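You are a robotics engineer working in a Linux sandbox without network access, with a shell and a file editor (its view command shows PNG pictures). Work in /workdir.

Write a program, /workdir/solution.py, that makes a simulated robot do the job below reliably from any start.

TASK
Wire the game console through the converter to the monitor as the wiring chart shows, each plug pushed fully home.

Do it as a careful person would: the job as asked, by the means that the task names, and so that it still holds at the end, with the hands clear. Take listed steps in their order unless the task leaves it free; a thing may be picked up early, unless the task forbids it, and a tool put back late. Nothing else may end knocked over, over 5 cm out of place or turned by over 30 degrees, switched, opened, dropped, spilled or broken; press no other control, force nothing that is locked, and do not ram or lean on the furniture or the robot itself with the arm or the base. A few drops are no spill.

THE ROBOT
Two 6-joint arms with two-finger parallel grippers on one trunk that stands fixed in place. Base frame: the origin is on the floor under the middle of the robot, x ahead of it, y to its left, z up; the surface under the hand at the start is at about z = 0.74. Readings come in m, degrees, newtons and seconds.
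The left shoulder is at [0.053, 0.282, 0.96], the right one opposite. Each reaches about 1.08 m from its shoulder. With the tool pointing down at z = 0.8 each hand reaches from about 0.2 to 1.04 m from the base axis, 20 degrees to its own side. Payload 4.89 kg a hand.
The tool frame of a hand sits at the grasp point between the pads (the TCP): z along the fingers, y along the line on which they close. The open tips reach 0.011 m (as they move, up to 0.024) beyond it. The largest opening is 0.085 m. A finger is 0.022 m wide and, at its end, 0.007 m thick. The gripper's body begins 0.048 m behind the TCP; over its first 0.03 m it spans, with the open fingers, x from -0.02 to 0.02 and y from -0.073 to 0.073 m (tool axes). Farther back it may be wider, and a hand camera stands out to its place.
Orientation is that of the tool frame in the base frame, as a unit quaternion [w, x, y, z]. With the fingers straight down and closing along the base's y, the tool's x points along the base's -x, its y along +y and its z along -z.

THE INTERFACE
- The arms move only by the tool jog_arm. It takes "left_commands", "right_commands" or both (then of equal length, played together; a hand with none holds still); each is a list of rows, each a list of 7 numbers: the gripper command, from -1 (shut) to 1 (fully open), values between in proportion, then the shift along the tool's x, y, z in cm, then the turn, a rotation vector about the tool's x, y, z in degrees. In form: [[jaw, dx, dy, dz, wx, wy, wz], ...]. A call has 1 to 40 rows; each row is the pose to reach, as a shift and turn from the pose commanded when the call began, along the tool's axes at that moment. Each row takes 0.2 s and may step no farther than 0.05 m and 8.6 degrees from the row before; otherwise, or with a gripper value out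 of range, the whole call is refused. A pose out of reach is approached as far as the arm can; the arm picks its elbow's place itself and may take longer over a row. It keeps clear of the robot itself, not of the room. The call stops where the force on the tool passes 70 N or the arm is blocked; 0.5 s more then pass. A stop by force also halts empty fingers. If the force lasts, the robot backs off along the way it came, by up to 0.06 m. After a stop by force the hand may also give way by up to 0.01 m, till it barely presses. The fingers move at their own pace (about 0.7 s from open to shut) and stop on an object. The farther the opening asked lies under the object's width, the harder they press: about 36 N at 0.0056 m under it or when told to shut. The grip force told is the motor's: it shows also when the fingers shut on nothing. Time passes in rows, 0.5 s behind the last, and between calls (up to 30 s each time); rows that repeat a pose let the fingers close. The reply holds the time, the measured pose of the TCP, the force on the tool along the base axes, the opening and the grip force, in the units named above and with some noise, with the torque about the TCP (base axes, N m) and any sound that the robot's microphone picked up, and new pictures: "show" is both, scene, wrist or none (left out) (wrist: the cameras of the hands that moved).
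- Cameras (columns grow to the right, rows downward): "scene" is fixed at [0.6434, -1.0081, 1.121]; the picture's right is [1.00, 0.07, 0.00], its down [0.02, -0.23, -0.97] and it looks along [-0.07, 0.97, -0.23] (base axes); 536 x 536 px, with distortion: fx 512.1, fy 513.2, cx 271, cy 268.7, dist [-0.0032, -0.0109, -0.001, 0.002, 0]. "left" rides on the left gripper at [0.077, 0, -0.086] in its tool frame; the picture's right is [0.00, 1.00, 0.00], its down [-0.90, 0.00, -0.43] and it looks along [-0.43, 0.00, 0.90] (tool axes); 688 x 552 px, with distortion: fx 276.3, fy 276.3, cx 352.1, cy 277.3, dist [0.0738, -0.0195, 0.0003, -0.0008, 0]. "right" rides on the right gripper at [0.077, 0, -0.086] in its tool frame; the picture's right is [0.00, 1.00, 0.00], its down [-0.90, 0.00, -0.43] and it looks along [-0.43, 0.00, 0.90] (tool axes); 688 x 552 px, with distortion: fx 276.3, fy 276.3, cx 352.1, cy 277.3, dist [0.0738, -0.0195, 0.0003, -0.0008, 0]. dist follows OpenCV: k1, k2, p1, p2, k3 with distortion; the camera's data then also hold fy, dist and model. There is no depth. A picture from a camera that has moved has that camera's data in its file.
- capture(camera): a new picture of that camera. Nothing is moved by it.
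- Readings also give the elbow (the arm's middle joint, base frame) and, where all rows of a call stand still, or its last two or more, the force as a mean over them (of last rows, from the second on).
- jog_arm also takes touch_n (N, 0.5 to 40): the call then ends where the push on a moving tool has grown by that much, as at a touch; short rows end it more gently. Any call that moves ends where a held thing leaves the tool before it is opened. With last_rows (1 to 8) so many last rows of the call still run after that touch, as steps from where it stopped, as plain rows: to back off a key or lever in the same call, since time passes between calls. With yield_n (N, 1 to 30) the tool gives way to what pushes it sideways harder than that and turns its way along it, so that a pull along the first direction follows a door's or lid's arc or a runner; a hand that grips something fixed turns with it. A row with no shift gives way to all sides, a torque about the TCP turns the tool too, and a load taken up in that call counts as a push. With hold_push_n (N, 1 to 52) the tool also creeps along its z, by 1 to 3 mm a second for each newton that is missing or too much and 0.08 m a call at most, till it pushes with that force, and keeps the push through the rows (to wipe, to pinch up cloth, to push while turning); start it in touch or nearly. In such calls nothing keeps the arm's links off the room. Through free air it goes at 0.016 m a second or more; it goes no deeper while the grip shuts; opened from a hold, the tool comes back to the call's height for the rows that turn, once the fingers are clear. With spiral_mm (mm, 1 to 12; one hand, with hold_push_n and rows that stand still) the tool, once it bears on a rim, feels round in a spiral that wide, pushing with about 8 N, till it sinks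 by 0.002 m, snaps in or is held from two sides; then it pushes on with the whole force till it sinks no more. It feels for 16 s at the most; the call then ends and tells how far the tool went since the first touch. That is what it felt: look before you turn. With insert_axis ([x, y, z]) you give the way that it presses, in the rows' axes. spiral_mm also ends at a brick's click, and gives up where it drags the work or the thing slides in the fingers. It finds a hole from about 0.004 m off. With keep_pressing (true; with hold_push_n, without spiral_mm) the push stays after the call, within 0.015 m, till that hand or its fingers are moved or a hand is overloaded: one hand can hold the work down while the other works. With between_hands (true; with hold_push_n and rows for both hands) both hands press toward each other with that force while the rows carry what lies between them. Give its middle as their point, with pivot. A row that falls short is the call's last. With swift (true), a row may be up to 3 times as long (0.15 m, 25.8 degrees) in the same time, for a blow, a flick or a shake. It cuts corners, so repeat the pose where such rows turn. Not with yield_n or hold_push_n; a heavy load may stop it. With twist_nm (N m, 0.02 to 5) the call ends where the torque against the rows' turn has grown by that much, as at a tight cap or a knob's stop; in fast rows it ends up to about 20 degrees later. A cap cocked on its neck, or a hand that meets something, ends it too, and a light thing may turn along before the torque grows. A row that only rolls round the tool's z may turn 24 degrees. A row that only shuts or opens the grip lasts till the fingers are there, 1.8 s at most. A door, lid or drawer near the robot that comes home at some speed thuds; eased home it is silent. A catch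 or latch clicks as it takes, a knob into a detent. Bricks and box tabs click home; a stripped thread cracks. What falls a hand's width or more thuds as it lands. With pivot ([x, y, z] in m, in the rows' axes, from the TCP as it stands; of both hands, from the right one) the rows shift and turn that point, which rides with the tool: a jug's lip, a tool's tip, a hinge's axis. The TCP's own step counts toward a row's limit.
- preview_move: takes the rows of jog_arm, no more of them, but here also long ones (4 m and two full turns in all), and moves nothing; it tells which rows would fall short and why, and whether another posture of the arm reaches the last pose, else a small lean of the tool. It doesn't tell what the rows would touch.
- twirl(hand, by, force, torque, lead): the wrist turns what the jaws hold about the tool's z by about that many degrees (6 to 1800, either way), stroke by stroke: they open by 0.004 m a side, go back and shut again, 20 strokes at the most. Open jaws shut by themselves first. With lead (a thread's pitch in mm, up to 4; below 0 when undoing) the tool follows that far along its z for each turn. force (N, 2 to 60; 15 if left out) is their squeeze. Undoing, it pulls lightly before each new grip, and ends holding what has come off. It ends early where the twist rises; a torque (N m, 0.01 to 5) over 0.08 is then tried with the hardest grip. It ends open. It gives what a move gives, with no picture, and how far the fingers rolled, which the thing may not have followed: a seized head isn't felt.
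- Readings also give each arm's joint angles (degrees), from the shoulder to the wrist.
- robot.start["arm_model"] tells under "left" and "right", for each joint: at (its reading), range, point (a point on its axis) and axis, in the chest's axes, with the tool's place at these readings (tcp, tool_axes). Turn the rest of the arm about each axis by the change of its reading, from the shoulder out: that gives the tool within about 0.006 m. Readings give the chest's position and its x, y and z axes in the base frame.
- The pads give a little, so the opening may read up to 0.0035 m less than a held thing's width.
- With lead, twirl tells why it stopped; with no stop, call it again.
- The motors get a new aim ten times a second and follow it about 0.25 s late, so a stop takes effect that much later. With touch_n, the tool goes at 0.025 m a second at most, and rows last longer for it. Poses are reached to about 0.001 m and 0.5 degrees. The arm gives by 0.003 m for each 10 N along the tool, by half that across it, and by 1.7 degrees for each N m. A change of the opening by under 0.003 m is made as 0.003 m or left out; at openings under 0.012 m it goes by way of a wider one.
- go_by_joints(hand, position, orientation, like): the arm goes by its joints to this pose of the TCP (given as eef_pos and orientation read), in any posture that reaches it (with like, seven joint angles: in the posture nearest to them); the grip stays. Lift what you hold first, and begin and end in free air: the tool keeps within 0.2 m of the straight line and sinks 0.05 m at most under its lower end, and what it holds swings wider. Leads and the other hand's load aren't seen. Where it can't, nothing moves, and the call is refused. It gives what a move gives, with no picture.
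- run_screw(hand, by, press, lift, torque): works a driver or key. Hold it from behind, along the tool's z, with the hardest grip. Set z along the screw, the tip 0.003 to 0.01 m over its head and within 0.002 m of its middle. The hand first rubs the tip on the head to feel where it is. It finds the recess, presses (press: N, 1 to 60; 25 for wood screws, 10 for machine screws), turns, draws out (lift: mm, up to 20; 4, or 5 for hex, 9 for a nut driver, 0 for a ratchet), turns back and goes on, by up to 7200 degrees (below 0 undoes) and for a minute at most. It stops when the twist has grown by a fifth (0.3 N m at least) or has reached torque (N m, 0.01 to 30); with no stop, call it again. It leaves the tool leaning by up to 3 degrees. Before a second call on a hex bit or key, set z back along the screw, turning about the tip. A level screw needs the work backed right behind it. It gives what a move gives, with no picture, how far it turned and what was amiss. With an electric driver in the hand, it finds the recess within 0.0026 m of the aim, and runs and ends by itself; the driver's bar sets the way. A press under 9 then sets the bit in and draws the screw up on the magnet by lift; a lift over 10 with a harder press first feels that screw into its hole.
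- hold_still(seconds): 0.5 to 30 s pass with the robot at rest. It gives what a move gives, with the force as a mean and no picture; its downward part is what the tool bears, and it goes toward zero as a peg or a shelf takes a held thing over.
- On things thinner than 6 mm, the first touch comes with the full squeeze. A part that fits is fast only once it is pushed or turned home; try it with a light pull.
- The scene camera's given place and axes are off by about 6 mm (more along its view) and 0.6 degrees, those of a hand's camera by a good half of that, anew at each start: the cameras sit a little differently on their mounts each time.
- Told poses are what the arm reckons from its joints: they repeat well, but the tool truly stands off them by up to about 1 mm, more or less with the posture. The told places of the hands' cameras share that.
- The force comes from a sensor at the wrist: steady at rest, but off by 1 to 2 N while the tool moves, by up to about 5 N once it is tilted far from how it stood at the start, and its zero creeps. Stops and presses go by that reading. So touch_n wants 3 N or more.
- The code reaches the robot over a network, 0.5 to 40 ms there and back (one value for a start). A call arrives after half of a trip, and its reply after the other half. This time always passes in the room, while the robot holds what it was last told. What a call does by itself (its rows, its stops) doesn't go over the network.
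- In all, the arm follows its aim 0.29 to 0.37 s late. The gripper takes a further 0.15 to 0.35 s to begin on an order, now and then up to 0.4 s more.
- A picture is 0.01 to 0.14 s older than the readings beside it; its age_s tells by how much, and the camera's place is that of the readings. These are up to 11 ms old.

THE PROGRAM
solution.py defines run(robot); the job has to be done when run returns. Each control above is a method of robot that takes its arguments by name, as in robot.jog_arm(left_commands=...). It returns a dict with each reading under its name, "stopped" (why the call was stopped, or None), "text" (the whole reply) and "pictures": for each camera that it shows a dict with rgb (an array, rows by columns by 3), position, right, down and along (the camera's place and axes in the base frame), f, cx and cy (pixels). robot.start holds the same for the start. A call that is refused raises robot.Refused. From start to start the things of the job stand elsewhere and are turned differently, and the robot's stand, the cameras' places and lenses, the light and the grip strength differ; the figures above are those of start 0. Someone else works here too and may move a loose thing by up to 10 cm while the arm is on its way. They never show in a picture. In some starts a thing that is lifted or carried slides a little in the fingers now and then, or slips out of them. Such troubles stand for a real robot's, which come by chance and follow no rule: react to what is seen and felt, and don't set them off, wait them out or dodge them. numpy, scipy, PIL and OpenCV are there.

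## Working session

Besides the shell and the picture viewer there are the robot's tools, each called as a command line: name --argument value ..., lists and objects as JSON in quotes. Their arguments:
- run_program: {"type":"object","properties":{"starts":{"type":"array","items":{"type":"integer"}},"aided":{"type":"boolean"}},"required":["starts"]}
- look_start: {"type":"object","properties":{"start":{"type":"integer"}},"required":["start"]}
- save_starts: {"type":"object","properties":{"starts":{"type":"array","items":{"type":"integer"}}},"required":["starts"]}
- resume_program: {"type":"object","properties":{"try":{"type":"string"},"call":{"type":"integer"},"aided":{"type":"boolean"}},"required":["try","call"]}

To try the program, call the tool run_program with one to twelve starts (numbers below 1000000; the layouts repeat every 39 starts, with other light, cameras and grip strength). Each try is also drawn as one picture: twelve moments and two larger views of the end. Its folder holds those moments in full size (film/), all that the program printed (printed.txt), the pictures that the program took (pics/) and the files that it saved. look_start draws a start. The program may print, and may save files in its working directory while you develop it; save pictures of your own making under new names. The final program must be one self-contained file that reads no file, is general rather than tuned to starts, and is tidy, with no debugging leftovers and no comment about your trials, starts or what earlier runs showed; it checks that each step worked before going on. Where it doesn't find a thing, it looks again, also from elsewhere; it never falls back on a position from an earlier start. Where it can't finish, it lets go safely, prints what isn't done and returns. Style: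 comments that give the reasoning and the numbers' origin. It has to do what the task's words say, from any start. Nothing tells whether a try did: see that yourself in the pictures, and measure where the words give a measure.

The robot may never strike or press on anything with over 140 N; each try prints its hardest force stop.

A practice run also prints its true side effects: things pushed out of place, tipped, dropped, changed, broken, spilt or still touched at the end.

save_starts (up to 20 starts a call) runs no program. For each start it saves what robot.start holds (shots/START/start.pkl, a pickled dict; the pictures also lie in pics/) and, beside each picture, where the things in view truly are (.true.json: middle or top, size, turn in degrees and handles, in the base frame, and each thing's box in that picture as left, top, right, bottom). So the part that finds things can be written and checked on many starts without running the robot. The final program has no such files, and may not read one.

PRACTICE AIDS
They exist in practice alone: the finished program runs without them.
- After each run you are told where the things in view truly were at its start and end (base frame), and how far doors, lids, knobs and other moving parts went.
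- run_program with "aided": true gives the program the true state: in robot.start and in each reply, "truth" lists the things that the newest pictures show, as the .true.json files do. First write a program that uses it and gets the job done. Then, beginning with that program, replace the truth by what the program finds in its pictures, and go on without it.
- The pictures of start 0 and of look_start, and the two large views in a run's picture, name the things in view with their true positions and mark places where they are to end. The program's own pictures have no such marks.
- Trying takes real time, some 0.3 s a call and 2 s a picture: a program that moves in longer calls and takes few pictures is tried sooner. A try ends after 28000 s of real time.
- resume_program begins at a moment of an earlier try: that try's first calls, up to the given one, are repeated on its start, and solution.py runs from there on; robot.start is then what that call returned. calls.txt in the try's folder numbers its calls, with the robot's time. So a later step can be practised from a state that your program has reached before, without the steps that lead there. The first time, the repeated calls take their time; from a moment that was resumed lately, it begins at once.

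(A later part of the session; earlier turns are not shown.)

View /workdir/view/a.png

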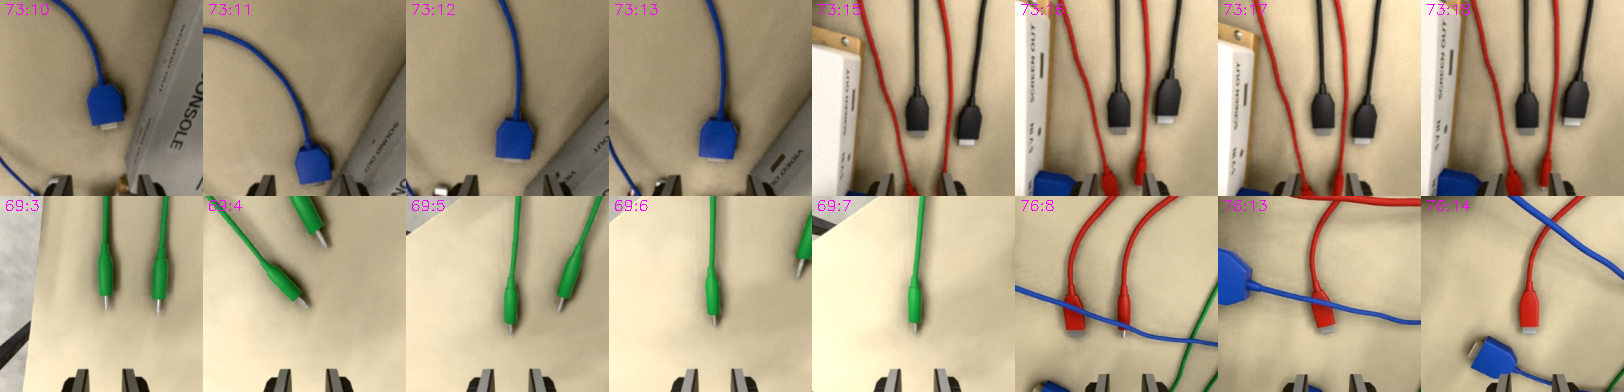

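```bash
cd /workdir && ls && wc -l src/*.py && cat build.sh && cat src/p5_job.py
```

```text
body.py
build.sh
lg
lib0.py
mv.py
pics
runs
shots
sm
sol.py
solution.py
src
src_014
src_021
start0
tools
view
   85 src/dev.py
   66 src/p0_head.py
  167 src/p1_hand.py
  150 src/p2_things.py
  257 src/p3_see.py
  205 src/p4_arm.py
  810 src/p5_job.py
   18 src/x1.py
   17 src/x2.py
   28 src/x3.py
   17 src/x4.py
   14 src/x5.py
   16 src/x6.py
   13 src/x7.py
   28 src/x8.py
   14 src/xh.py
 1905 total
#!/bin/bash
# build.sh [dev-part]: concatenates the parts
cd /workdir; cat src/p[0-9]*.py > sol.py
if [ -n "$1" ]; then cat sol.py "$@" > solution.py; fi


# -------------------------------------------------------------------- the job

GRIP_BACK = 15.0      # the pads' middle lies this far behind a plug's front: 4 mm stay free
TIP_GAP = 3.8         # between the fingertips and the bench: they pass over a cord, 4 thick
SLACK = 10.0          # by which the fingers open wider than a plug
TRAVEL_HEIGHT = 110   # of the TCP: the fingertips pass over the devices and all cords
CARRY_HEIGHT = 100    # a little less with a plug, so that its lead is not lifted far
TRIES = 10            # for each plug; after half of them it waits until the others are done


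@dataclass(frozen=True)
class Port:
    """A socket that the chart wants a plug in."""
    model: Model
    socket: Socket

    def __str__(self):
        return f'{self.model.name} {self.socket.label}'


# Each lead's two ports, the left one first.
PORTS = {colour: [Port(model, next(s for s in model.sockets if s.label == label)) for model, label in ends]
         for colour, ends in CHART.items()}
# The stages of the work. The long sound lead lies outermost, where the loops of
# the short leads come to rest, so it goes before them. Its monitor end draws it
# onto the bench, whereas its console end alone could push it over the edge.
STAGES = [[PORTS['green'][1]],
          [PORTS['blue'][1], PORTS['blue'][0], PORTS['green'][0]],
          [PORTS['black'][1], PORTS['red'][1], PORTS['red'][0], PORTS['black'][0]]]
ORDER = [port for stage in STAGES for port in stage]


def fingertips_at(spot, heading, lean, opening, gap, roll=0.0):
    """The pose that has the middle of the fingertips over a spot and their lowest
    corner a gap above the bench. The tips are 22 by 7.5 mm."""
    pose = Pose(UP, heading, lean, roll)
    tips = at_height(spot, TABLE + gap + abs(pose.axes[2, :2]) @ [11, (opening + SLACK) / 2 + 7.5])
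    return replace(pose, place=tips - tip_reach(opening) * pose.axes[:, 2])


@dataclass(frozen=True)
class Hold:
    """How a plug sits in the hand: the tool's lean with the plug level, and the
    plug's front in the tool frame."""
    kind: Kind
    lean: float
    front: np.ndarray

    @classmethod
    def planned(cls, kind, lean):
        """Leaning pads meet a plug with a corner only, so they have to go lower."""
        plug = Plug(kind, (TABLE + kind.height / 2) * UP, 0.0)
        pose = fingertips_at(plug.point(-GRIP_BACK), 0.0, lean, kind.width, max(TIP_GAP - 0.1 * lean, 1.5))
        return cls(kind, lean, (plug.front - pose.place) @ pose.axes)

    def pose(self, plug):
        """The tool's pose that has a plug at its place in the fingers."""
        pose = Pose(plug.front, plug.heading, self.lean)
        return replace(pose, place=plug.front - pose.axes @ self.front)

    def front_at(self, pose):
        return pose.place + pose.axes @ self.front

    def parts_at(self, pose):
        axes = turn('ZYX', [pose.heading, self.lean - pose.lean, pose.roll])
        return [self.front_at(pose) + part @ axes.T for part in self.kind.parts()]


@dataclass(frozen=True)
class Pinch:
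    """A spot where the fingers can take hold of a lead just to move it."""
    place: np.ndarray
    heading: float
    width: float
    gap: float       # under the fingertips; thin parts want them right on the bench
    play: float      # how far the hand may roll with both pads still on it
    penalty: float   # the body follows the fingers best


class Clutter:
    """Maps of the bench round a plug, with a pixel for each square millimetre:
    one of its own lead, and one of the other cords and plugs."""
    SPAN = 150
    UNSEEN = 0.04   # cords cover about this share of the bench

    def __init__(self, plug, view, hidden):
        self.plug, kind = plug, plug.kind
        left, forward = np.meshgrid(*[np.arange(-self.SPAN, self.SPAN + 1.0)] * 2, indexing='ij')
        ground = plug.point(forward, left) + (3 - kind.height / 2) * UP
        tip = plug.point(*lattice([0, kind.tip], [-kind.mouth[0] / 2, kind.mouth[0] / 2]).T)
        body = grown(view.cover([*plug.parts(), tip]), 4)
        behind = abs(left) < 6 + 0.5 * (-forward - kind.length)
        self.own = view.resample(view.colours[kind.colour] * ~hidden, ground)
        self.others = self.UNSEEN * (1 - view.resample(view.clear.astype(np.float32), ground))
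        for colour, share in view.colours.items():
            own = colour == kind.colour
            itself = body & (own or colour == 'black')   # its shadow and tip can look black
            share = cv2.morphologyEx(share * ~(hidden | itself), cv2.MORPH_OPEN, disc(1))
            self.others += (view.resample(share, ground) > 0.5) & ~(behind & own)

    def cells(self, points):
        return ((points - self.plug.front) @ turn('z', self.plug.heading))[..., :2] + self.SPAN

    def within(self, middle, heading, length, width):
        """The square millimetres of other leads in a rectangle."""
        grid = lattice(np.arange(-length / 2, length / 2), np.arange(-width / 2, width / 2), [0])
        return sample(self.others, self.cells(middle + grid @ turn('z', heading).T), self.UNSEEN).sum()

    def under_fingers(self, middle, heading, width, margin=0):
        """Each finger is 22 by 7 mm; a millimetre or two are added all round."""
        return self.within(middle, heading, 26 + 2 * margin, width + SLACK + 16 + 2 * margin)

    def round_plug(self, plug, margin=0):
        """What lies under or over a plug."""
        kind = plug.kind
        return self.within(plug.point((kind.tip - kind.length - 8) / 2), plug.heading,
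                           kind.tip + kind.length + 8 + 2 * margin, kind.width + 2 * margin)

    def round_grip(self, plug, margin=0):
        """The same and, at a third of the weight, what the fingers would pass over."""
        return (self.round_plug(plug, margin)
                + self.under_fingers(plug.point(-GRIP_BACK), plug.heading, plug.kind.width, margin) / 3)

    def free_shifts(self):
        """The shifts that the plug could be given, the best first: they end clear of other
        leads, cross few on the way, and are short. A cord follows a pull, but not a push."""
        options = []
        for distance, angle in lattice([20, 35, 50, 70, 95, 120, 150], range(-180, 180, 15)):
            shift = distance * ahead(self.plug.heading + angle)
            *way, goal = (self.plug.shifted(share * shift) for share in (0.25, 0.5, 0.75, 1))
            cost = self.round_grip(goal, 6) + np.mean([self.round_plug(plug) for plug in way])
            options.append((cost + distance * (1.1 if abs(angle) > 110 else 0.6), shift))
        return [shift for _, shift in sorted(options, key=lambda option: option[0])]

    def pinches(self):
        """The plug's body, sleeve and tip, and spots along its cord as far as that can be followed."""
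        plug, kind = self.plug, self.plug.kind
        place, heading = plug.point(-kind.length - 12), plug.heading
        spots = [Pinch(plug.point(-GRIP_BACK), heading, kind.width, TIP_GAP, 15 if kind.round else 8, 0),
                 Pinch(place, heading, 6.5, 0, 15, 20),
                 Pinch(plug.point(12), heading, kind.mouth[0], 0, 8, 30)]
        for step in range(1, 8):
            headings = heading + np.arange(-30, 31, 3)
            lines = place - np.linspace(4, 14, 6)[:, None, None] * np.array([ahead(h) for h in headings])
            shares = sample(self.own, self.cells(lines)).mean(0)
            if shares.max() < 0.5:
                break
            heading = np.average(headings, weights=np.maximum(shares - 0.8 * shares.max(), 0))
            place = place - 10 * ahead(heading)
            if step >= 2:
                spots.append(Pinch(place, heading, 4, 0, 8, 30 + 8 * step))
        return spots


class Wiring:
    def __init__(self, robot):
        self.arms = [Arm(robot, 'right'), Arm(robot, 'left')]   # the right one is nearer the work
        self.arm = None         # the one at work; the other is parked
        self.devices = {}
        self.loose = []         # plugs seen lying on the bench
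        self.duds = []          # places where the fingers found no plug
        self.seated = set()     # ports that hold their plug
        self.spared = set()     # those of them that the hand keeps away from
        self.doubts = dict.fromkeys(ORDER, 0)   # how often each has been seen to again

    # -- getting about

    def obstacles(self):
        things = list(self.devices.values())
        if CONVERTER in self.devices:
            things.append(replace(self.devices[CONVERTER], model=WALL))
        for port in (port for port in self.spared if port.model in self.devices):
            offset, kind = port.socket.offset, port.socket.kind   # a push on the cord's first 40 mm prises a plug out
            box = (offset - kind.width / 2, offset + kind.width / 2, -kind.length - 40, 0, SOCKET_HEIGHT + kind.height / 2)
            things.append(replace(self.devices[port.model], model=Model('plug', (), (box,))))
        return things

    def room(self, pose, opening):
        """The least distance between the hand and an obstacle."""
        points = pose.place + hand_points(round(opening)) @ pose.axes.T
        return min((thing.distance(points).min() for thing in self.obstacles()), default=np.inf)

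    def other(self, arm):
        return self.arms[1 - self.arms.index(arm)]

    def reaches(self, arm, *poses):
        """Whether an arm gets to poses with its links (60 mm in radius) clear of
        the obstacles, and with the berth that the robot gives its other arm."""
        for pose in poses:
            points = arm.skeleton(arm.unwrapped(pose))
            if (points is None or any(thing.distance(points).min() < 65 for thing in self.obstacles())
                    or spatial.distance.cdist([*points, pose.place], self.other(arm).parked_points).min() < 200):
                return False
        return True

    def go(self, arm, pose, opening=None, height=TRAVEL_HEIGHT, **options):
        """Go up, over and down to a pose, as low as the obstacles allow."""
        pose, widest = arm.unwrapped(pose), max(arm.opening, opening or 0)
        if len(self.devices) < len(MODELS):
            height = 270   # over the tallest, wherever it stands
        for level, bulge in lattice([height, height + 50, height + 100, 290], [0, 80, 160]):
            start, end = (arm.within_reach(p.at_least(level)) for p in (arm.aim, pose))
            middle = arm.eased(start.towards(end, 0.5), bulge)
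            way = [p.towards(middle, share) for p in (start, end) for share in np.linspace(0, 1, 8)]
            if all(self.room(p, widest) > 8 for p in way) and self.reaches(arm, *way):
                break
        else:
            raise Setback('there is no clear way for the arm')
        if arm.aim.place[2] < TABLE + 80:   # straight out from among the cords, with the fingers as they are
            arm.move(arm.aim.at_least(85), **options)
        return arm.move(start, *([middle] if bulge else []), end, pose, opening=opening, **options)

    def travel(self, pose, opening):
        if not self.go(self.arm, pose, opening):
            raise Setback('the hand did not arrive')

    def park(self, arm):
        if not self.go(arm, arm.parked, FULL_OPENING):
            raise Setback('an arm did not get out of the way')

    def use(self, arm):
        if arm is not self.arm:
            self.park(self.other(arm))
            self.arm = arm

    def look_from(self, pose):
        """A picture with open fingers from a pose, or from as near it as an arm gets."""
        for arm in self.arms:
            for near in (arm.eased(pose, shift) for shift in (0, 40, 80)):
                if self.room(near, FULL_OPENING) > 15 and self.reaches(arm, near):
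                    self.use(arm)
                    self.travel(near, FULL_OPENING)
                    return arm.look()
        return None

    # -- the devices

    def taken(self):
        return {model: [port.socket for port in self.seated if port.model is model] for model in MODELS}

    def seated_plug(self, port):
        device = self.devices[port.model]
        return Plug(port.socket.kind, device.mouth(port.socket), device.heading)

    def behind_devices(self, view, but=None):
        """Mask of the pixels that the known devices fill."""
        mask = np.zeros(view.shape, bool)
        for device in (device for model, device in self.devices.items() if model is not but):
            mask |= device.hides(view)
        return mask

    def spot_devices(self, view):
        """Add the missing devices that a picture shows. A front that is partly
        hidden counts only once the others, which could be taken for it, are known."""
        facing = self.arm.pose.heading
        while len(self.devices) < len(MODELS):
            missing = [model for model in MODELS if model not in self.devices]
            found = search_devices(view, self.behind_devices(view), missing, view.place + 300 * ahead(facing),
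                                   420, facing + np.arange(-60, 61, 2), self.taken())
            for device in sorted(found.values(), key=lambda d: -d.score):
                inside = device.point(np.arange(-70, 71, 10), 30, 10)
                if (device.score > 0.86 and device.shown > (0.85 if len(missing) > 1 else 0.45)
                        and all(other.distance(inside).min() > 0 for other in self.devices.values())):
                    self.devices[device.model] = device
            if len(self.devices) + len(missing) == len(MODELS):
                return

    def find_devices(self):
        """Look over the bench until each device's front has been seen. The hands
        start above the work, so the search starts between them."""
        self.devices = {model: device for model, device in self.devices.items() if device.score > 0}
        middle = at_height(sum(arm.first_pose.place for arm in self.arms) / 2, TABLE + 270)
        for swing, aside, back in ((0, 0, 60), (0, -150, 60), (0, 150, 60), (-35, 0, 60), (35, 0, 60),
                                   (0, 0, -60), (-35, -150, 0), (35, 150, 0), (0, 0, 160)):
            missing = [model for model in MODELS if model not in self.devices]
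            if not missing:
                return
            pose = Pose(middle, 20 + swing, 25).moved(-back, aside)
            if self.devices:   # the devices stand in a row, some 220 mm apart
                known = self.devices.get(CONVERTER) or next(iter(self.devices.values()))
< truncated lines 323-546 >
..., step=4, touch_n=6)
        self.let_go(max(width, arm.opening))

    def approach(self, port):
        """Find the plug for a port and, if cords or a device are in the way of the fingers,
        fetch it to a free place. Returns it, the hold and whether cords are still near."""
        self.survey([port.socket.kind])
        fetches = 0
        for _ in range(9):
            known = self.plug_for(port)
            if known is None:
                raise Setback('its plug is not in sight')
            plan = self.plan(known, port)
            view = self.inspect(known, plan[:1] if plan else self.arms)
            self.forget(known)
            plug = next((p for p in self.note_plugs(view) if p.kind is known.kind and abs(wrap(p.heading - known.heading)) < 25
                         and np.linalg.norm(p.middle - known.middle) < 20), None)
            if plug is None:
                continue
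            plan, clutter = self.plan(plug, port), Clutter(plug, view, self.hidden(view))
            crowded = clutter.round_grip(plug) > 13
            fetch = self.plan_fetch(clutter, port) if not plan or crowded and fetches < 3 else None
            if fetch:
                self.fetch(*fetch)
                self.forget(plug)
                self.loose.append(plug.shifted(fetch[-1]))
                fetches += 1
            elif not plan:
                raise Setback('the hand cannot get at its plug')
            elif plan[0] is self.arm:
                return plug, plan[1], crowded
        raise Setback('its plug does not come to lie free')

    def holds(self, kind):
        """The pads give by up to a millimetre; a cord caught with the plug adds more than two."""
        return -2.5 < self.arm.opening - kind.width < 1.5

    def pick(self, port):
        """Grip the plug for a port where it lies. Returns the hold."""
        plug, hold, crowded = self.approach(port)
        arm, kind = self.arm, plug.kind
        self.take(hold.pose(plug), kind.width)
        gripped = arm.pose
        if arm.opening > kind.width / 2 and not crowded:
            # Its stiff cord can hold a plug tilted. It turns in the pads from 8 N on, and lies flat at 22 N.
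            arm.move(arm.aim.moved(up=-18), step=2, touch_n=25)
        if not self.holds(kind):
            self.let_go(kind.width)
            self.duds.append(plug.middle)
            raise Setback('the fingers did not close on the plug')
        # The pads centre the plug; along its length it stays where it lay, and the bench sets its height.
        front = (plug.front - at_height(gripped.place, arm.pose.place[2])) @ arm.pose.axes
        self.forget(plug)
        return replace(hold, front=front * [1, 0, 1])

    def ease_off(self):
        """Take back a push, so that the hand does not spring forward."""
        if self.arm.load > 6:
            self.arm.move(self.arm.aim.moved(-GIVE * (self.arm.load - 3)))

    def let_go(self, width):
        self.ease_off()
        self.arm.grip(width + SLACK)
        self.arm.move(self.arm.aim.moved(-3, 0, 60), step=20)

    def lay_down(self, hold, port):
        """Lay a held plug on a free spot before its socket, or as near as its cord allows.
        Taken back to where it lay, it could push its lead over the bench's edge."""
        arm, kind = self.arm, hold.kind
        if arm.opening > 2:
            with contextlib.suppress(Setback):
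                self.go(arm, hold.pose(self.seated_plug(port)).moved(-110, 0, 45), height=CARRY_HEIGHT, touch_n=10)
            view = arm.look()
            below = Plug(kind, at_height(hold.front_at(arm.pose), TABLE + kind.height / 2), arm.pose.heading, 1.0)
            places = (below.shifted(shift) for shift in Clutter(below, view, self.hidden(view)).free_shifts())
            plug = next((p for p in places if self.suits(p, port) and self.reaches(arm, hold.pose(p))), below)
            grasp = hold.pose(plug)
            with contextlib.suppress(Setback):
                self.go(arm, grasp.moved(up=25), height=CARRY_HEIGHT, touch_n=10)
            arm.move(replace(arm.aim, place=at_height(arm.aim.place, grasp.place[2])), step=4, touch_n=6)
            self.loose.append(plug)
        self.let_go(kind.width)

    # -- plugging it in

    def offset(self, view, signs, parts):
        """How well a level plug matches its expected outline in a picture, and by
        how much it seems to lie further ahead and further left."""
        score, shift = match_outline(view, signs, parts, 14)
        middle = parts[0].mean(0)
        seen = view.on_level(view.project(middle) + shift, middle[2])
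        return score, *((seen - middle) @ turn('z', bearing(middle - parts[1].mean(0))))[:2]

    def carry(self, kind, pose):
        """Carry a plug, stopping where its cord pulls. A cord that runs round a device's
        foot gives at 10 to 14 N, half of what shifts the device: it is then drawn
        out a little further than needed, so that it hangs slack afterwards."""
        arm = self.arm
        onward = np.sign((pose.place - arm.aim.place) @ ahead(pose.heading + 90))
        arrived = (self.go(arm, pose, height=CARRY_HEIGHT, touch_n=7)
                   or all(self.go(arm, p, height=CARRY_HEIGHT, touch_n=15) for p in (pose.moved(-15, 35 * onward), pose)))
        if not self.holds(kind):
            raise Setback('the plug slipped in the fingers')
        if not arrived:
            raise Setback('the cord is caught')

    def aim_at(self, hold, port):
        """Carry the plug to above and before its socket, look at both, and return
        the pose that has it home."""
        arm, kind = self.arm, hold.kind
        for _ in range(3):
            home = hold.pose(self.seated_plug(port))
            self.carry(kind, replace(home, lean=max(home.lean, 12)).moved(-kind.tip - 22, 0, 45))
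            view = arm.look()
            held = hold.parts_at(arm.pose)
            score, slip, _ = self.offset(view, evidence(view, kind.colour), held)
            if score < 0.35 or abs(slip) > (5 if kind.colour == 'black' else 3):   # black on grey is vague
                raise Setback('the plug slipped in the fingers')
            if not self.refit(view, port.model, held):
                raise Setback('the device is no longer there')
            if port.model is MONITOR and self.access(self.devices[MONITOR]) < 1:
                raise Setback('the converter is in the way')
            seen = hold.pose(self.seated_plug(port))
            if np.linalg.norm(seen.place - home.place) < 15:
                return arm.near(seen)
        raise Setback('the device does not stay put')

    def miss(self, hold, port):
        """How far the held plug stands ahead of, to the left of and above its home."""
        home = self.seated_plug(port)
        return (hold.front_at(self.arm.pose) - home.front) @ turn('z', home.heading)

    def feel_round(self, hold, port, home):
        """Let a tip that has met the front find the socket. Returns the pose that has it home."""
        arm = self.arm
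        self.ease_off()
        arm.jog([arm.aim] * 5, hold_push_n=12, spiral_mm=4, insert_axis=(ahead(home.heading) @ arm.aim.axes).tolist())
        forward, left, up = self.miss(hold, port)
        if 'sank' in str(arm.reply['stopped']):
            return home.moved(0, left, up)
        if forward < 2 - hold.kind.tip:
            raise Setback('the plug did not find the socket')
        return home   # it was in the socket all along

    def push(self, home):
        """Push with some 25 N: the aim lies 8 mm beyond home for the arm's give, and
        leans by the degree that the wrist yields. Returns whether the plug snapped in."""
        snaps = self.arm.snaps
        self.arm.move(replace(home, lean=home.lean + 1).moved(8), step=1.5, touch_n=25)
        return self.arm.snaps > snaps

    def jab(self, drop):
        """A plug that rubs in its socket shoves the monitor along, which slides
        at 15 N. A quick push lets the monitor's mass hold against it."""
        arm, snaps = self.arm, self.arm.snaps
        self.ease_off()
        arm.move(arm.aim.moved(-1, 0, -drop))
        arm.move(arm.aim.moved(14))
        return arm.snaps > snaps

    def insert(self, hold, port, home):
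        """Put the tip into the socket, which forgives 1.5 mm, and push the plug home."""
        arm, tip, snaps = self.arm, hold.kind.tip, self.arm.snaps
        if not arm.move(home.moved(-tip - 11, 0, 8), home.moved(-tip - 6), step=20):
            raise Setback('something is in the way before the socket')
        arm.move(home.moved(4.5 - tip), step=1.5)
        # A front gives 14 N at this depth. Only the monitor would yield to a full push on it.
        if arm.snaps == snaps and (port.model is not MONITOR or arm.load < 11):
            self.push(home)
        if arm.snaps == snaps and self.miss(hold, port)[0] < 3 - tip:
            self.push(self.feel_round(hold, port, home))
        if not (arm.snaps > snaps or self.jab(0) or self.jab(3)):
            raise Setback('the plug did not go home')

    def draw_out(self, kind):
        self.ease_off()
        self.arm.move(self.arm.aim.moved(-kind.tip - 20), step=4)

    def connect(self, port):
        hold, home = self.pick(port), None
        try:
            home = self.aim_at(hold, port)
            self.insert(hold, port, home)
        except Setback:
            if home:
                self.draw_out(hold.kind)
            self.lay_down(hold, port)
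            raise
        device, shoved = self.devices[port.model], self.miss(hold, port)[0]
        if shoved > 3:
            device.origin = device.point(0, 0, shoved)
        self.let_go(hold.kind.width)
        self.seated.add(port)

    # -- checking

    def see_to(self, port, gap):
        """Grip a doubtful plug, which may stand a gap short of home, and push it. If
        that did not help the time before, take it out, to be put in afresh."""
        plug, kind = self.seated_plug(port), port.socket.kind
        plan = self.plan(plug, port, margin=-1)
        self.doubts[port] += 1
        if not plan:
            raise Setback('the hand cannot get at a doubtful plug')
        arm, hold = plan
        self.use(arm)
        home = arm.unwrapped(hold.pose(plug).moved(-2))   # 2 mm further back: the pads must not meet the front
        self.travel(home.moved(-gap, 0, 40), kind.width + 2 * SLACK)
        arm.move(arm.near(home).moved(-gap), step=8, touch_n=6)
        arm.grip(0)
        if not self.holds(kind):
            if arm.opening < kind.width:
                self.seated.remove(port)
        elif self.doubts[port] == 2:
            self.seated.remove(port)
            self.draw_out(kind)
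            return self.lay_down(hold, port)
        else:
            self.push(arm.near(home))
        return self.let_go(kind.width)

    def check(self):
        """Look at the plugs in each device and see to those that are not home. A plug pops
        as it comes loose; if the pictures do not account for the pops, all are pushed.
        Returns whether all was well."""
        gaps, doubtful, gone = {}, [], []
        for model in (model for model, sockets in self.taken().items() if sockets):
            device = self.devices[model]
            view = self.look_from(Pose(device.point(0, 130, -55), device.heading, 10))
            if view is None or not self.refit(view, model):
                raise Setback(f'the {model.name} is no longer there')
            for port in (port for port in ORDER if port in self.seated and port.model is model):
                kind, parts = port.socket.kind, self.seated_plug(port).parts()
                signs = dark_evidence(view, parts[0]) if kind.colour == 'black' else evidence(view, kind.colour)
                score, forward, left = self.offset(view, signs, parts)
                if score < 0.3 or forward < -kind.tip - 2:
                    gone.append(port)
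                    continue
                gaps[port] = max(-forward, 0)
                # The picture tells a plug's place to about a millimetre.
                if (score < 0.6 or not -1.5 < forward < 3 or abs(left) > 2) and self.doubts[port] < 3:
                    doubtful.append(port)
        self.seated.difference_update(gone)
        if sum(arm.pops for arm in self.arms) > len(gone + doubtful):
            doubtful = list(gaps)
        for arm in self.arms:
            arm.pops = 0
        for port in doubtful:
            self.see_to(port, gaps[port])
        return not doubtful and not gone

    # -- the whole

    def next_port(self, tries):
        """Of the earliest stage, the port whose cord buries the fewest other plugs. A plug that
        lies right before another socket joins that one's stage; one that keeps failing waits."""
        plugs = {port: self.plug_for(port) for port in ORDER if port not in self.seated and tries[port] < TRIES}
        stage = {port: number for number, ports in enumerate(STAGES) for port in ports}
        buried = {(above, below): self.buries(above, plugs[below])
                  for above, below in itertools.permutations(plugs, 2) if plugs[below]}
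        for above, below in 2 * [pair for pair, share in buried.items() if share > 0.9]:
            stage[below] = min(stage[below], stage[above])

        def rank(port):
            covered = sum(share for (above, _), share in buried.items() if above is port)
            return tries[port] >= TRIES / 2, stage[port], covered + 0.03 * ORDER.index(port) + 0.1 * tries[port]

        return min(plugs, default=None, key=rank)

    def work(self):
        """Returns True once a last look has shown every plug home."""
        tries = dict.fromkeys(ORDER, 0)
        for _ in range(TRIES * len(ORDER)):
            port, self.spared = None, self.seated
            try:
                self.find_devices()
                self.make_room()
                if len(self.seated) == len(ORDER) or any(arm.pops for arm in self.arms):
                    if self.check() and len(self.seated) == len(ORDER):
                        return True
                    continue
                if not any(tries.values()):
                    self.survey(KINDS)
                port = self.next_port(tries)
                if port is None:
                    break
                if tries[port] >= TRIES / 2:   # the only way to it may lead past other plugs
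                    self.spared = set()
                tries[port] += 1
                self.connect(port)
            except Setback as setback:
                print(f'{port or "Setback"}: {setback}')
        return False


def run(robot):
    job = Wiring(robot)
    done = job.work()
    with contextlib.suppress(Setback):
        job.park(job.arm or job.arms[0])
    missing = [str(port) for port in ORDER if port not in job.seated]
    if missing:
        print('Not done: no plug in', ', '.join(missing))
    elif not done:
        print('Not done: the last check of the plugs')
```

```bash
cd /workdir && cat src/p0_head.py src/p4_arm.py src/dev.py
```

```text
"""Wire the game console through the converter to the monitor.

Lengths are in millimetres and angles in degrees, in the robot's base frame
unless a comment says otherwise.
"""
import contextlib
import functools
import itertools
from dataclasses import dataclass, replace

import cv2
import numpy as np
from PIL import Image, ImageDraw, ImageFont
from scipy import fft, ndimage, optimize, spatial
from scipy.spatial.transform import Rotation

TABLE = 740.0   # height of the bench top
UP = np.array([0.0, 0.0, 1.0])


# ------------------------------------------------------------------ geometry

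def ahead(heading):
    """Level unit vector of a heading (0 is the base's x, 90 its y)."""
    return np.array([np.cos(np.radians(heading)), np.sin(np.radians(heading)), 0.0])


def bearing(vector):
    return np.degrees(np.arctan2(vector[1], vector[0]))


def wrap(angle):
    return (angle + 180.0) % 360.0 - 180.0


def at_height(point, z):
    return np.array([point[0], point[1], z], float)


def turn(axes, angles):
    return Rotation.from_euler(axes, angles, degrees=True).as_matrix()


def lattice(*ranges):
    """All combinations of the given values, one to a row."""
    return np.stack(np.meshgrid(*ranges, indexing='ij'), -1).reshape(-1, len(ranges))


def disc(radius):
    size = 2 * int(round(radius)) + 1
    return cv2.getStructuringElement(cv2.MORPH_ELLIPSE, (size, size))


def grown(mask, radius):
    return cv2.dilate(mask.astype(np.uint8), disc(radius)) > 0


def sample(image, pixels, outside=0.0):
    """Values of a one-channel picture at (column, row) places."""
    return ndimage.map_coordinates(image, [pixels[..., 1], pixels[..., 0]],
                                   order=1, cval=outside)


def tempered(misfits, scale):
    """Misfits flattened beyond a scale, so that outliers do not pull a fit."""
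    return np.sign(misfits) * scale * np.sqrt(np.log1p((misfits / scale) ** 2))


# ------------------------------------------------------------------- the arms

FLIP = np.diag([-1.0, 1.0, -1.0])
GIVE = 0.3   # mm that the arm gives way for each newton; up to twice that at full stretch


class Setback(Exception):
    """A step did not work and has to be tried afresh."""


@dataclass(frozen=True, eq=False)
class Pose:
    """A pose of the tool. At lean 0 the fingers point down, the camera is behind
    them and a held plug points along the heading; a lean swings the fingertips
    ahead. Headings are not wrapped, since the wrist has an end stop."""
    place: np.ndarray
    heading: float
    lean: float = 0.0
    roll: float = 0.0

    @property
    def axes(self):
        return turn('ZYX', [self.heading, -self.lean, self.roll]) @ FLIP

    def moved(self, forward=0.0, left=0.0, up=0.0):
        shift = forward * ahead(self.heading) + left * ahead(self.heading + 90) + up * UP
        return replace(self, place=self.place + shift)

    def at_least(self, height):
        """The same pose, raised if the TCP is less than this high above the bench."""
        return replace(self, place=at_height(self.place, max(self.place[2], TABLE + height)))

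    def towards(self, other, share):
        return Pose(*((1 - share) * a + share * b for a, b in zip(vars(self).values(), vars(other).values())))

    def angle_to(self, other):
        return np.linalg.norm([self.heading - other.heading, self.lean - other.lean, self.roll - other.roll])


class Arm:
    """One arm: its readings, its reach and its moves."""

    def __init__(self, robot, side):
        self.robot, self.side = robot, side
        model = robot.start['arm_model'][side]
        chest, chest_axes = 1000 * np.array(robot.start['chest position']), np.array(robot.start['chest axes'])
        self.rest = np.array(model['at'])
        self.limits = np.array(model['range'])
        self.pivots = chest + 1000 * np.array(model['point']) @ chest_axes
        self.shafts = np.array(model['axis']) @ chest_axes
        self.base = self.pivots[0]
        self.pose, self.snaps, self.pops = Pose(self.base, 0.0), 0, 0
        self.read(robot.start)
        self.first_pose = self.aim = self.pose
        self.arrivals = 1   # how many readings the estimate of the aim rests on
        self.jaw = 1.0
        # Parked, the hand is drawn back to its own shoulder and swung 45 degrees outward.
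        heading = bearing(self.pose.place - self.base) + 45 * np.sign(self.base[1])
        self.parked = Pose(at_height(self.base + 290 * ahead(heading), TABLE + 400), heading)
        self.parked_points = np.vstack([self.skeleton(self.parked), self.parked.place])
        self.mount, self.open_pictures = None, [robot.start['pictures'][side]]

    def read(self, reply):
        self.reply = reply
        axes = Rotation.from_quat(np.roll(reply[self.side + '_orientation'], -1)).as_matrix()
        heading, pitch, roll = Rotation.from_matrix(axes @ FLIP).as_euler('ZYX', degrees=True)
        self.pose = Pose(1000 * np.array(reply[self.side + '_eef_pos']),
                         self.pose.heading + wrap(heading - self.pose.heading), -pitch, roll)
        self.force = np.array(reply[self.side + '_force'])
        self.opening = 1000 * reply[self.side + '_grip_width']
        self.snaps += str(reply.get('heard')).count('snap')   # a plug going home
        self.pops += str(reply.get('heard')).count('pop')     # a plug coming out

    @property
    def load(self):
        """How hard the hand pushes along its heading."""
        return -self.force @ ahead(self.pose.heading)

    def swing(self, pose):
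        """By how much the arm turns on its base from the start to a pose."""
        return wrap(bearing(pose.place - self.base) - bearing(self.first_pose.place - self.base))

    def unwrapped(self, pose):
        """The same pose with the heading that is nearest the middle of the wrist's range."""
        middle = self.first_pose.heading + self.swing(pose) - self.rest[6] * self.shafts[6, 2]
        return replace(pose, heading=middle + wrap(pose.heading - middle))

    def eased(self, pose, shift):
        """A pose shifted towards the middle of the arm's range, 550 from its base."""
        outward = at_height(pose.place - self.base, 0)
        reach = np.linalg.norm(outward)
        return replace(pose, place=pose.place + np.sign(550 - reach) * shift * outward / reach)

    def within_reach(self, pose):
        """A pose eased by as little as the arm needs."""
        return next((p for p in (self.eased(pose, shift) for shift in (0, 40, 80)) if self.skeleton(p) is not None), pose)

    def near(self, pose):
        """The same pose with the heading that takes the least turn from here."""
        return replace(pose, heading=self.aim.heading + wrap(pose.heading - self.aim.heading))

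    def skeleton(self, pose):
        """Points along the middle of the arm's links with the tool at a pose,
        or None if the arm does not get there with some play left in each joint."""
        swing, angles = self.swing(pose), self.rest.copy()
        angles[0] += swing * self.shafts[0, 2]
        angles[6] += (pose.heading - self.first_pose.heading - swing) * self.shafts[6, 2]
        wanted = pose.axes @ self.first_pose.axes.T
        for _ in range(15):   # Newton's method; a radian of the tool's turn counts as 200 mm
            steps = Rotation.from_rotvec(self.shafts * (angles - self.rest)[:, None], degrees=True).as_matrix()
            axes, shift, joints, shafts = np.eye(3), np.zeros(3), [], []
            for pivot, shaft, step in zip(self.pivots, self.shafts, steps):
                joints.append(axes @ pivot + shift)
                shafts.append(axes @ shaft)
                axes = axes @ step
                shift = joints[-1] - axes @ pivot
            tcp = axes @ self.first_pose.place + shift
            miss = np.r_[pose.place - tcp, 200 * Rotation.from_matrix(wanted @ axes.T).as_rotvec()]
            if np.linalg.norm(miss) < 0.5:
                break
            slopes = np.c_[np.cross(shafts, tcp - joints), 200 * np.array(shafts)].T
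            change = np.degrees(np.linalg.lstsq(slopes, miss, rcond=None)[0])
            angles += change * min(1.0, 25 / abs(change).max())
        else:
            return None
        play = np.delete(np.minimum(angles - self.limits[:, 0], self.limits[:, 1] - angles), 2)   # the third is rigid
        if (play < 2).any() or not 18 < angles[3] < 157 or angles[1] < -40:   # stretched out, or folded onto itself
            return None
        upper = np.linspace(joints[1], joints[3] + joints[1] - joints[0], 6)   # it stands beside the base
        return np.vstack([upper, np.linspace(joints[3], joints[4], 6), joints[5:]])

    def move(self, *poses, step=45.0, opening=None, **options):
        """Go through poses in rows of 0.2 s that are step mm and 7.5 degrees long at
        most. Returns False if the move was stopped or fell short."""
        if opening is not None:
            self.set_opening(opening)
        path, start = [], self.aim
        for end in poses:
            count = np.ceil(max(np.linalg.norm(end.place - start.place) / step, start.angle_to(end) / 7.5) - 0.01)
            path += [start.towards(end, share) for share in np.arange(1, count + 1) / count]
            start = end
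        while path:
            count = 1   # a call takes 40 rows, and its turns must stay under half a circle
            while count < min(len(path), 39) and self.aim.angle_to(path[count]) < 170:
                count += 1
            if not self.jog(path[:count] + [path[count - 1]], **options):
                return False
            path = path[count:]
        return True

    def jog(self, poses, **options):
        """One call. Its rows count from the arm's aim, which is not told. Each
        arrival in free air shows the aim to within a millimetre, so they are averaged."""
        axes, goal = self.aim.axes, poses[-1]
        rows = [[self.jaw, *((pose.place - self.aim.place) @ axes / 10).tolist(),
                 *Rotation.from_matrix(axes.T @ pose.axes).as_rotvec(degrees=True).tolist()] for pose in poses]
        try:
            self.read(self.robot.jog_arm(**{self.side + '_commands': rows}, **options))
        except self.robot.Refused as refusal:
            raise Setback(f'a move was refused ({refusal})') from refusal
        load = np.linalg.norm(self.force)
        miss = np.linalg.norm(goal.place - self.pose.place) - 2 * GIVE * load
        if not self.reply['stopped'] and 3 < miss < 12 and len(poses) > 1:   # it may still be settling
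            self.aim = goal
            return self.jog([goal])
        arrived = not self.reply['stopped'] and goal.angle_to(self.pose) < 3 and miss < 3
        if not arrived or 'hold_push_n' in options:
            goal, self.arrivals = self.pose, 1
        elif load < 4 and goal is not self.aim:
            self.arrivals = min(self.arrivals + 1, 4)
            goal = goal.towards(self.pose, 1 / self.arrivals)
        self.aim = goal
        return arrived

    def set_opening(self, opening):
        self.jaw = float(np.clip(2 * opening / FULL_OPENING - 1, -1, 1))

    def grip(self, opening):
        """Only work the fingers; such a row lasts until they are there."""
        self.set_opening(opening)
        self.jog([self.aim])

    def look(self):
        """A picture at rest. The first ones with open fingers also calibrate the camera."""
        self.jog([self.aim] * 2, show='wrist')
        picture = self.reply['pictures'][self.side]
        fresh = self.opening > FULL_OPENING - 0.5 and len(self.open_pictures) < 4
        if fresh:
            self.open_pictures.append(picture)
        if fresh or self.mount is None:
            self.mount = calibrate_mount(self.open_pictures)
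        return View(picture, self.pose.place, self.pose.axes, self.mount, self.opening)


@functools.lru_cache
def hand_points(opening):
    """Points all over the hand in the tool frame: the gripper, the camera's
    housing, the box opposite it and the wrist above them."""
    parts = gripper_parts(opening) + [lattice([40, 100], [-22, 22], [-120, -85]),
                                      lattice([-55, -30], [-20, 20], [-125, -88]),
                                      lattice([-40, 40], [-40, 40], [-290, -100])]
    points = np.vstack([(part[:, None] + part[None]).reshape(-1, 3) / 2 for part in parts])
    return points[np.unique(np.round(points / 5), axis=0, return_index=True)[1]]


# ---- development hooks (not part of the final program)
import pickle as _pk, sys as _sys, traceback as _tb
_LOG = open('log.txt', 'w'); _V = []; _N = [0]; _T = [0]
_print = print
def log(*a):
    _print(f'[{_N[0]} t{_T[0]:.0f}]', *a, file=_LOG, flush=True)
def print(*a):
    log('PRINT', *a)
    if str(a[0]).startswith('Not done'): _print(*a)
def _r(x, n=1): return np.round(np.asarray(x, float), n).tolist()
def _f(x):
    if isinstance(x, Pose): return f'P{_r(x.place)} h{x.heading:.1f} l{x.lean:.1f}'
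    if isinstance(x, Plug): return f'<{x.kind.name} {_r(x.front[:2])} h{x.heading:.0f} s{x.score:.2f}>'
    if isinstance(x, Device): return f'<{x.model.name} {_r(x.origin[:2])} h{x.heading:.1f} s{x.score:.2f} v{x.shown:.2f}>'
    if isinstance(x, Hold): return f'H({x.kind.name} l{x.lean} {_r(x.front)})'
    if isinstance(x, View): return f'view{getattr(x, "n", "")}'
    if isinstance(x, Arm): return x.side
    if isinstance(x, (Kind, Model)): return x.name
    if isinstance(x, Socket): return x.label
    if isinstance(x, Wiring): return ''
    if isinstance(x, dict): return ' '.join(_f(v) for v in x.values())
    if isinstance(x, list) and x and isinstance(x[0], np.ndarray): return ''
    if isinstance(x, list) and x and isinstance(x[0], Device): return _f((x[0], x[-1]))
    if isinstance(x, (list, tuple, set)): return '(' + ' '.join(_f(v) for v in x) + ')'
    if isinstance(x, np.ndarray): return str(_r(x)) if x.size < 7 else 'arr'
    if isinstance(x, (float, np.floating)): return f'{x:.2f}'
    return str(x)
def _wrap(owner, name, args=True):
    g = globals()
    f = g.get(name) if owner is None else getattr(owner, name, None)
    if f is None: return
    def w(*a, **k):
        r = f(*a, **k); log(name, _f(a) if args else '', '->', _f(r)); return r
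    if owner is None: g[name] = w
    else: setattr(owner, name, w)
for _n in 'next_port approach plan_fetch pick offset feel_round push jab note_plugs lay_down aim_at slide_path see_to check'.split(): _wrap(Wiring, _n, _n in ('see_to',))
_wrap(None, 'search_devices', False)
_refit = Wiring.refit
def _refit2(self, view, model, held=()):
    b = self.devices[model]; r = _refit(self, view, model, held); log('refit', _f(b), '->', r, _f(self.devices[model])); return r
Wiring.refit = _refit2
_jog = Arm.jog
def _jog2(self, rows, **o):
    ok = _jog(self, rows, **o); r = self.reply; _N[0] += 1; _T[0] = r['t']
    f = self.force @ turn('z', self.pose.heading)
    log('  jog', self.side[0], len(rows), {k: (_r(v, 2) if not isinstance(v, str) else v) for k, v in o.items()} or '', _f(self.pose), 'F', _r(f), 'w', _r(self.opening), (r['stopped'] or '').split('): ', 1)[-1][:70],
        {k: v for k, v in r.items() if not k.startswith(('left', 'right', 'chest', 'stop')) and k not in ('t', 'text', 'stopped', 'pictures', 'truth')} or '', '' if ok or r['stopped'] else 'SHORT')
    return ok
Arm.jog = _jog2
_look = Arm.look
_JOB = [None]
def _look2(self):
    v = _look(self); v.n = len(_V); pic = self.reply['pictures'][self.side]; J = _JOB[0]
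    cv2.imwrite(f'v{v.n:03d}.png', pic['rgb'][..., ::-1])
    _V.append(dict(pic={k: x for k, x in pic.items() if k != 'rgb'}, tcp=v.tcp, axes=v.tool_axes, mount=self.mount, w=v.opening, call=_N[0], by=_sys._getframe(1).f_code.co_name,
                   side=self.side, pose=tuple(vars(self.pose).values()), truth=self.reply.get('truth'),
                   devices=[(d.model.name, d.origin, d.heading) for d in J.devices.values()], seated=[str(p) for p in J.seated]))
    _pk.dump(_V, open('views.pkl', 'wb')); log('VIEW', v.n, _V[-1]['by'])
    return v
Arm.look = _look2
_cl = Clutter.__init__
def _cl2(self, plug, view, hidden):
    _cl(self, plug, view, hidden); log('clutter', _f(plug), f'{self.round_grip(plug):.0f}')
Clutter.__init__ = _cl2
_work = Wiring.work
def _work2(self):
    r = _work(self)
    try:
        row = self.devices[CONVERTER]
        self.look_from(Pose(row.point(0, 270, -170), row.heading, 15)); self.look_from(Pose(row.point(0, 270, -60), row.heading, 62))
    except Exception as e: log('no last look', e)
    return r
Wiring.work = _work2
_init = Wiring.__init__
def _init2(self, robot):
    _init(self, robot); _JOB[0] = self
Wiring.__init__ = _init2
_run = run
def run(robot):
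    try: _run(robot)
    except Exception:
        log(_tb.format_exc()); _print(_tb.format_exc()[-600:])
    _print('t', _T[0], 'seated', len(_JOB[0].seated))
```

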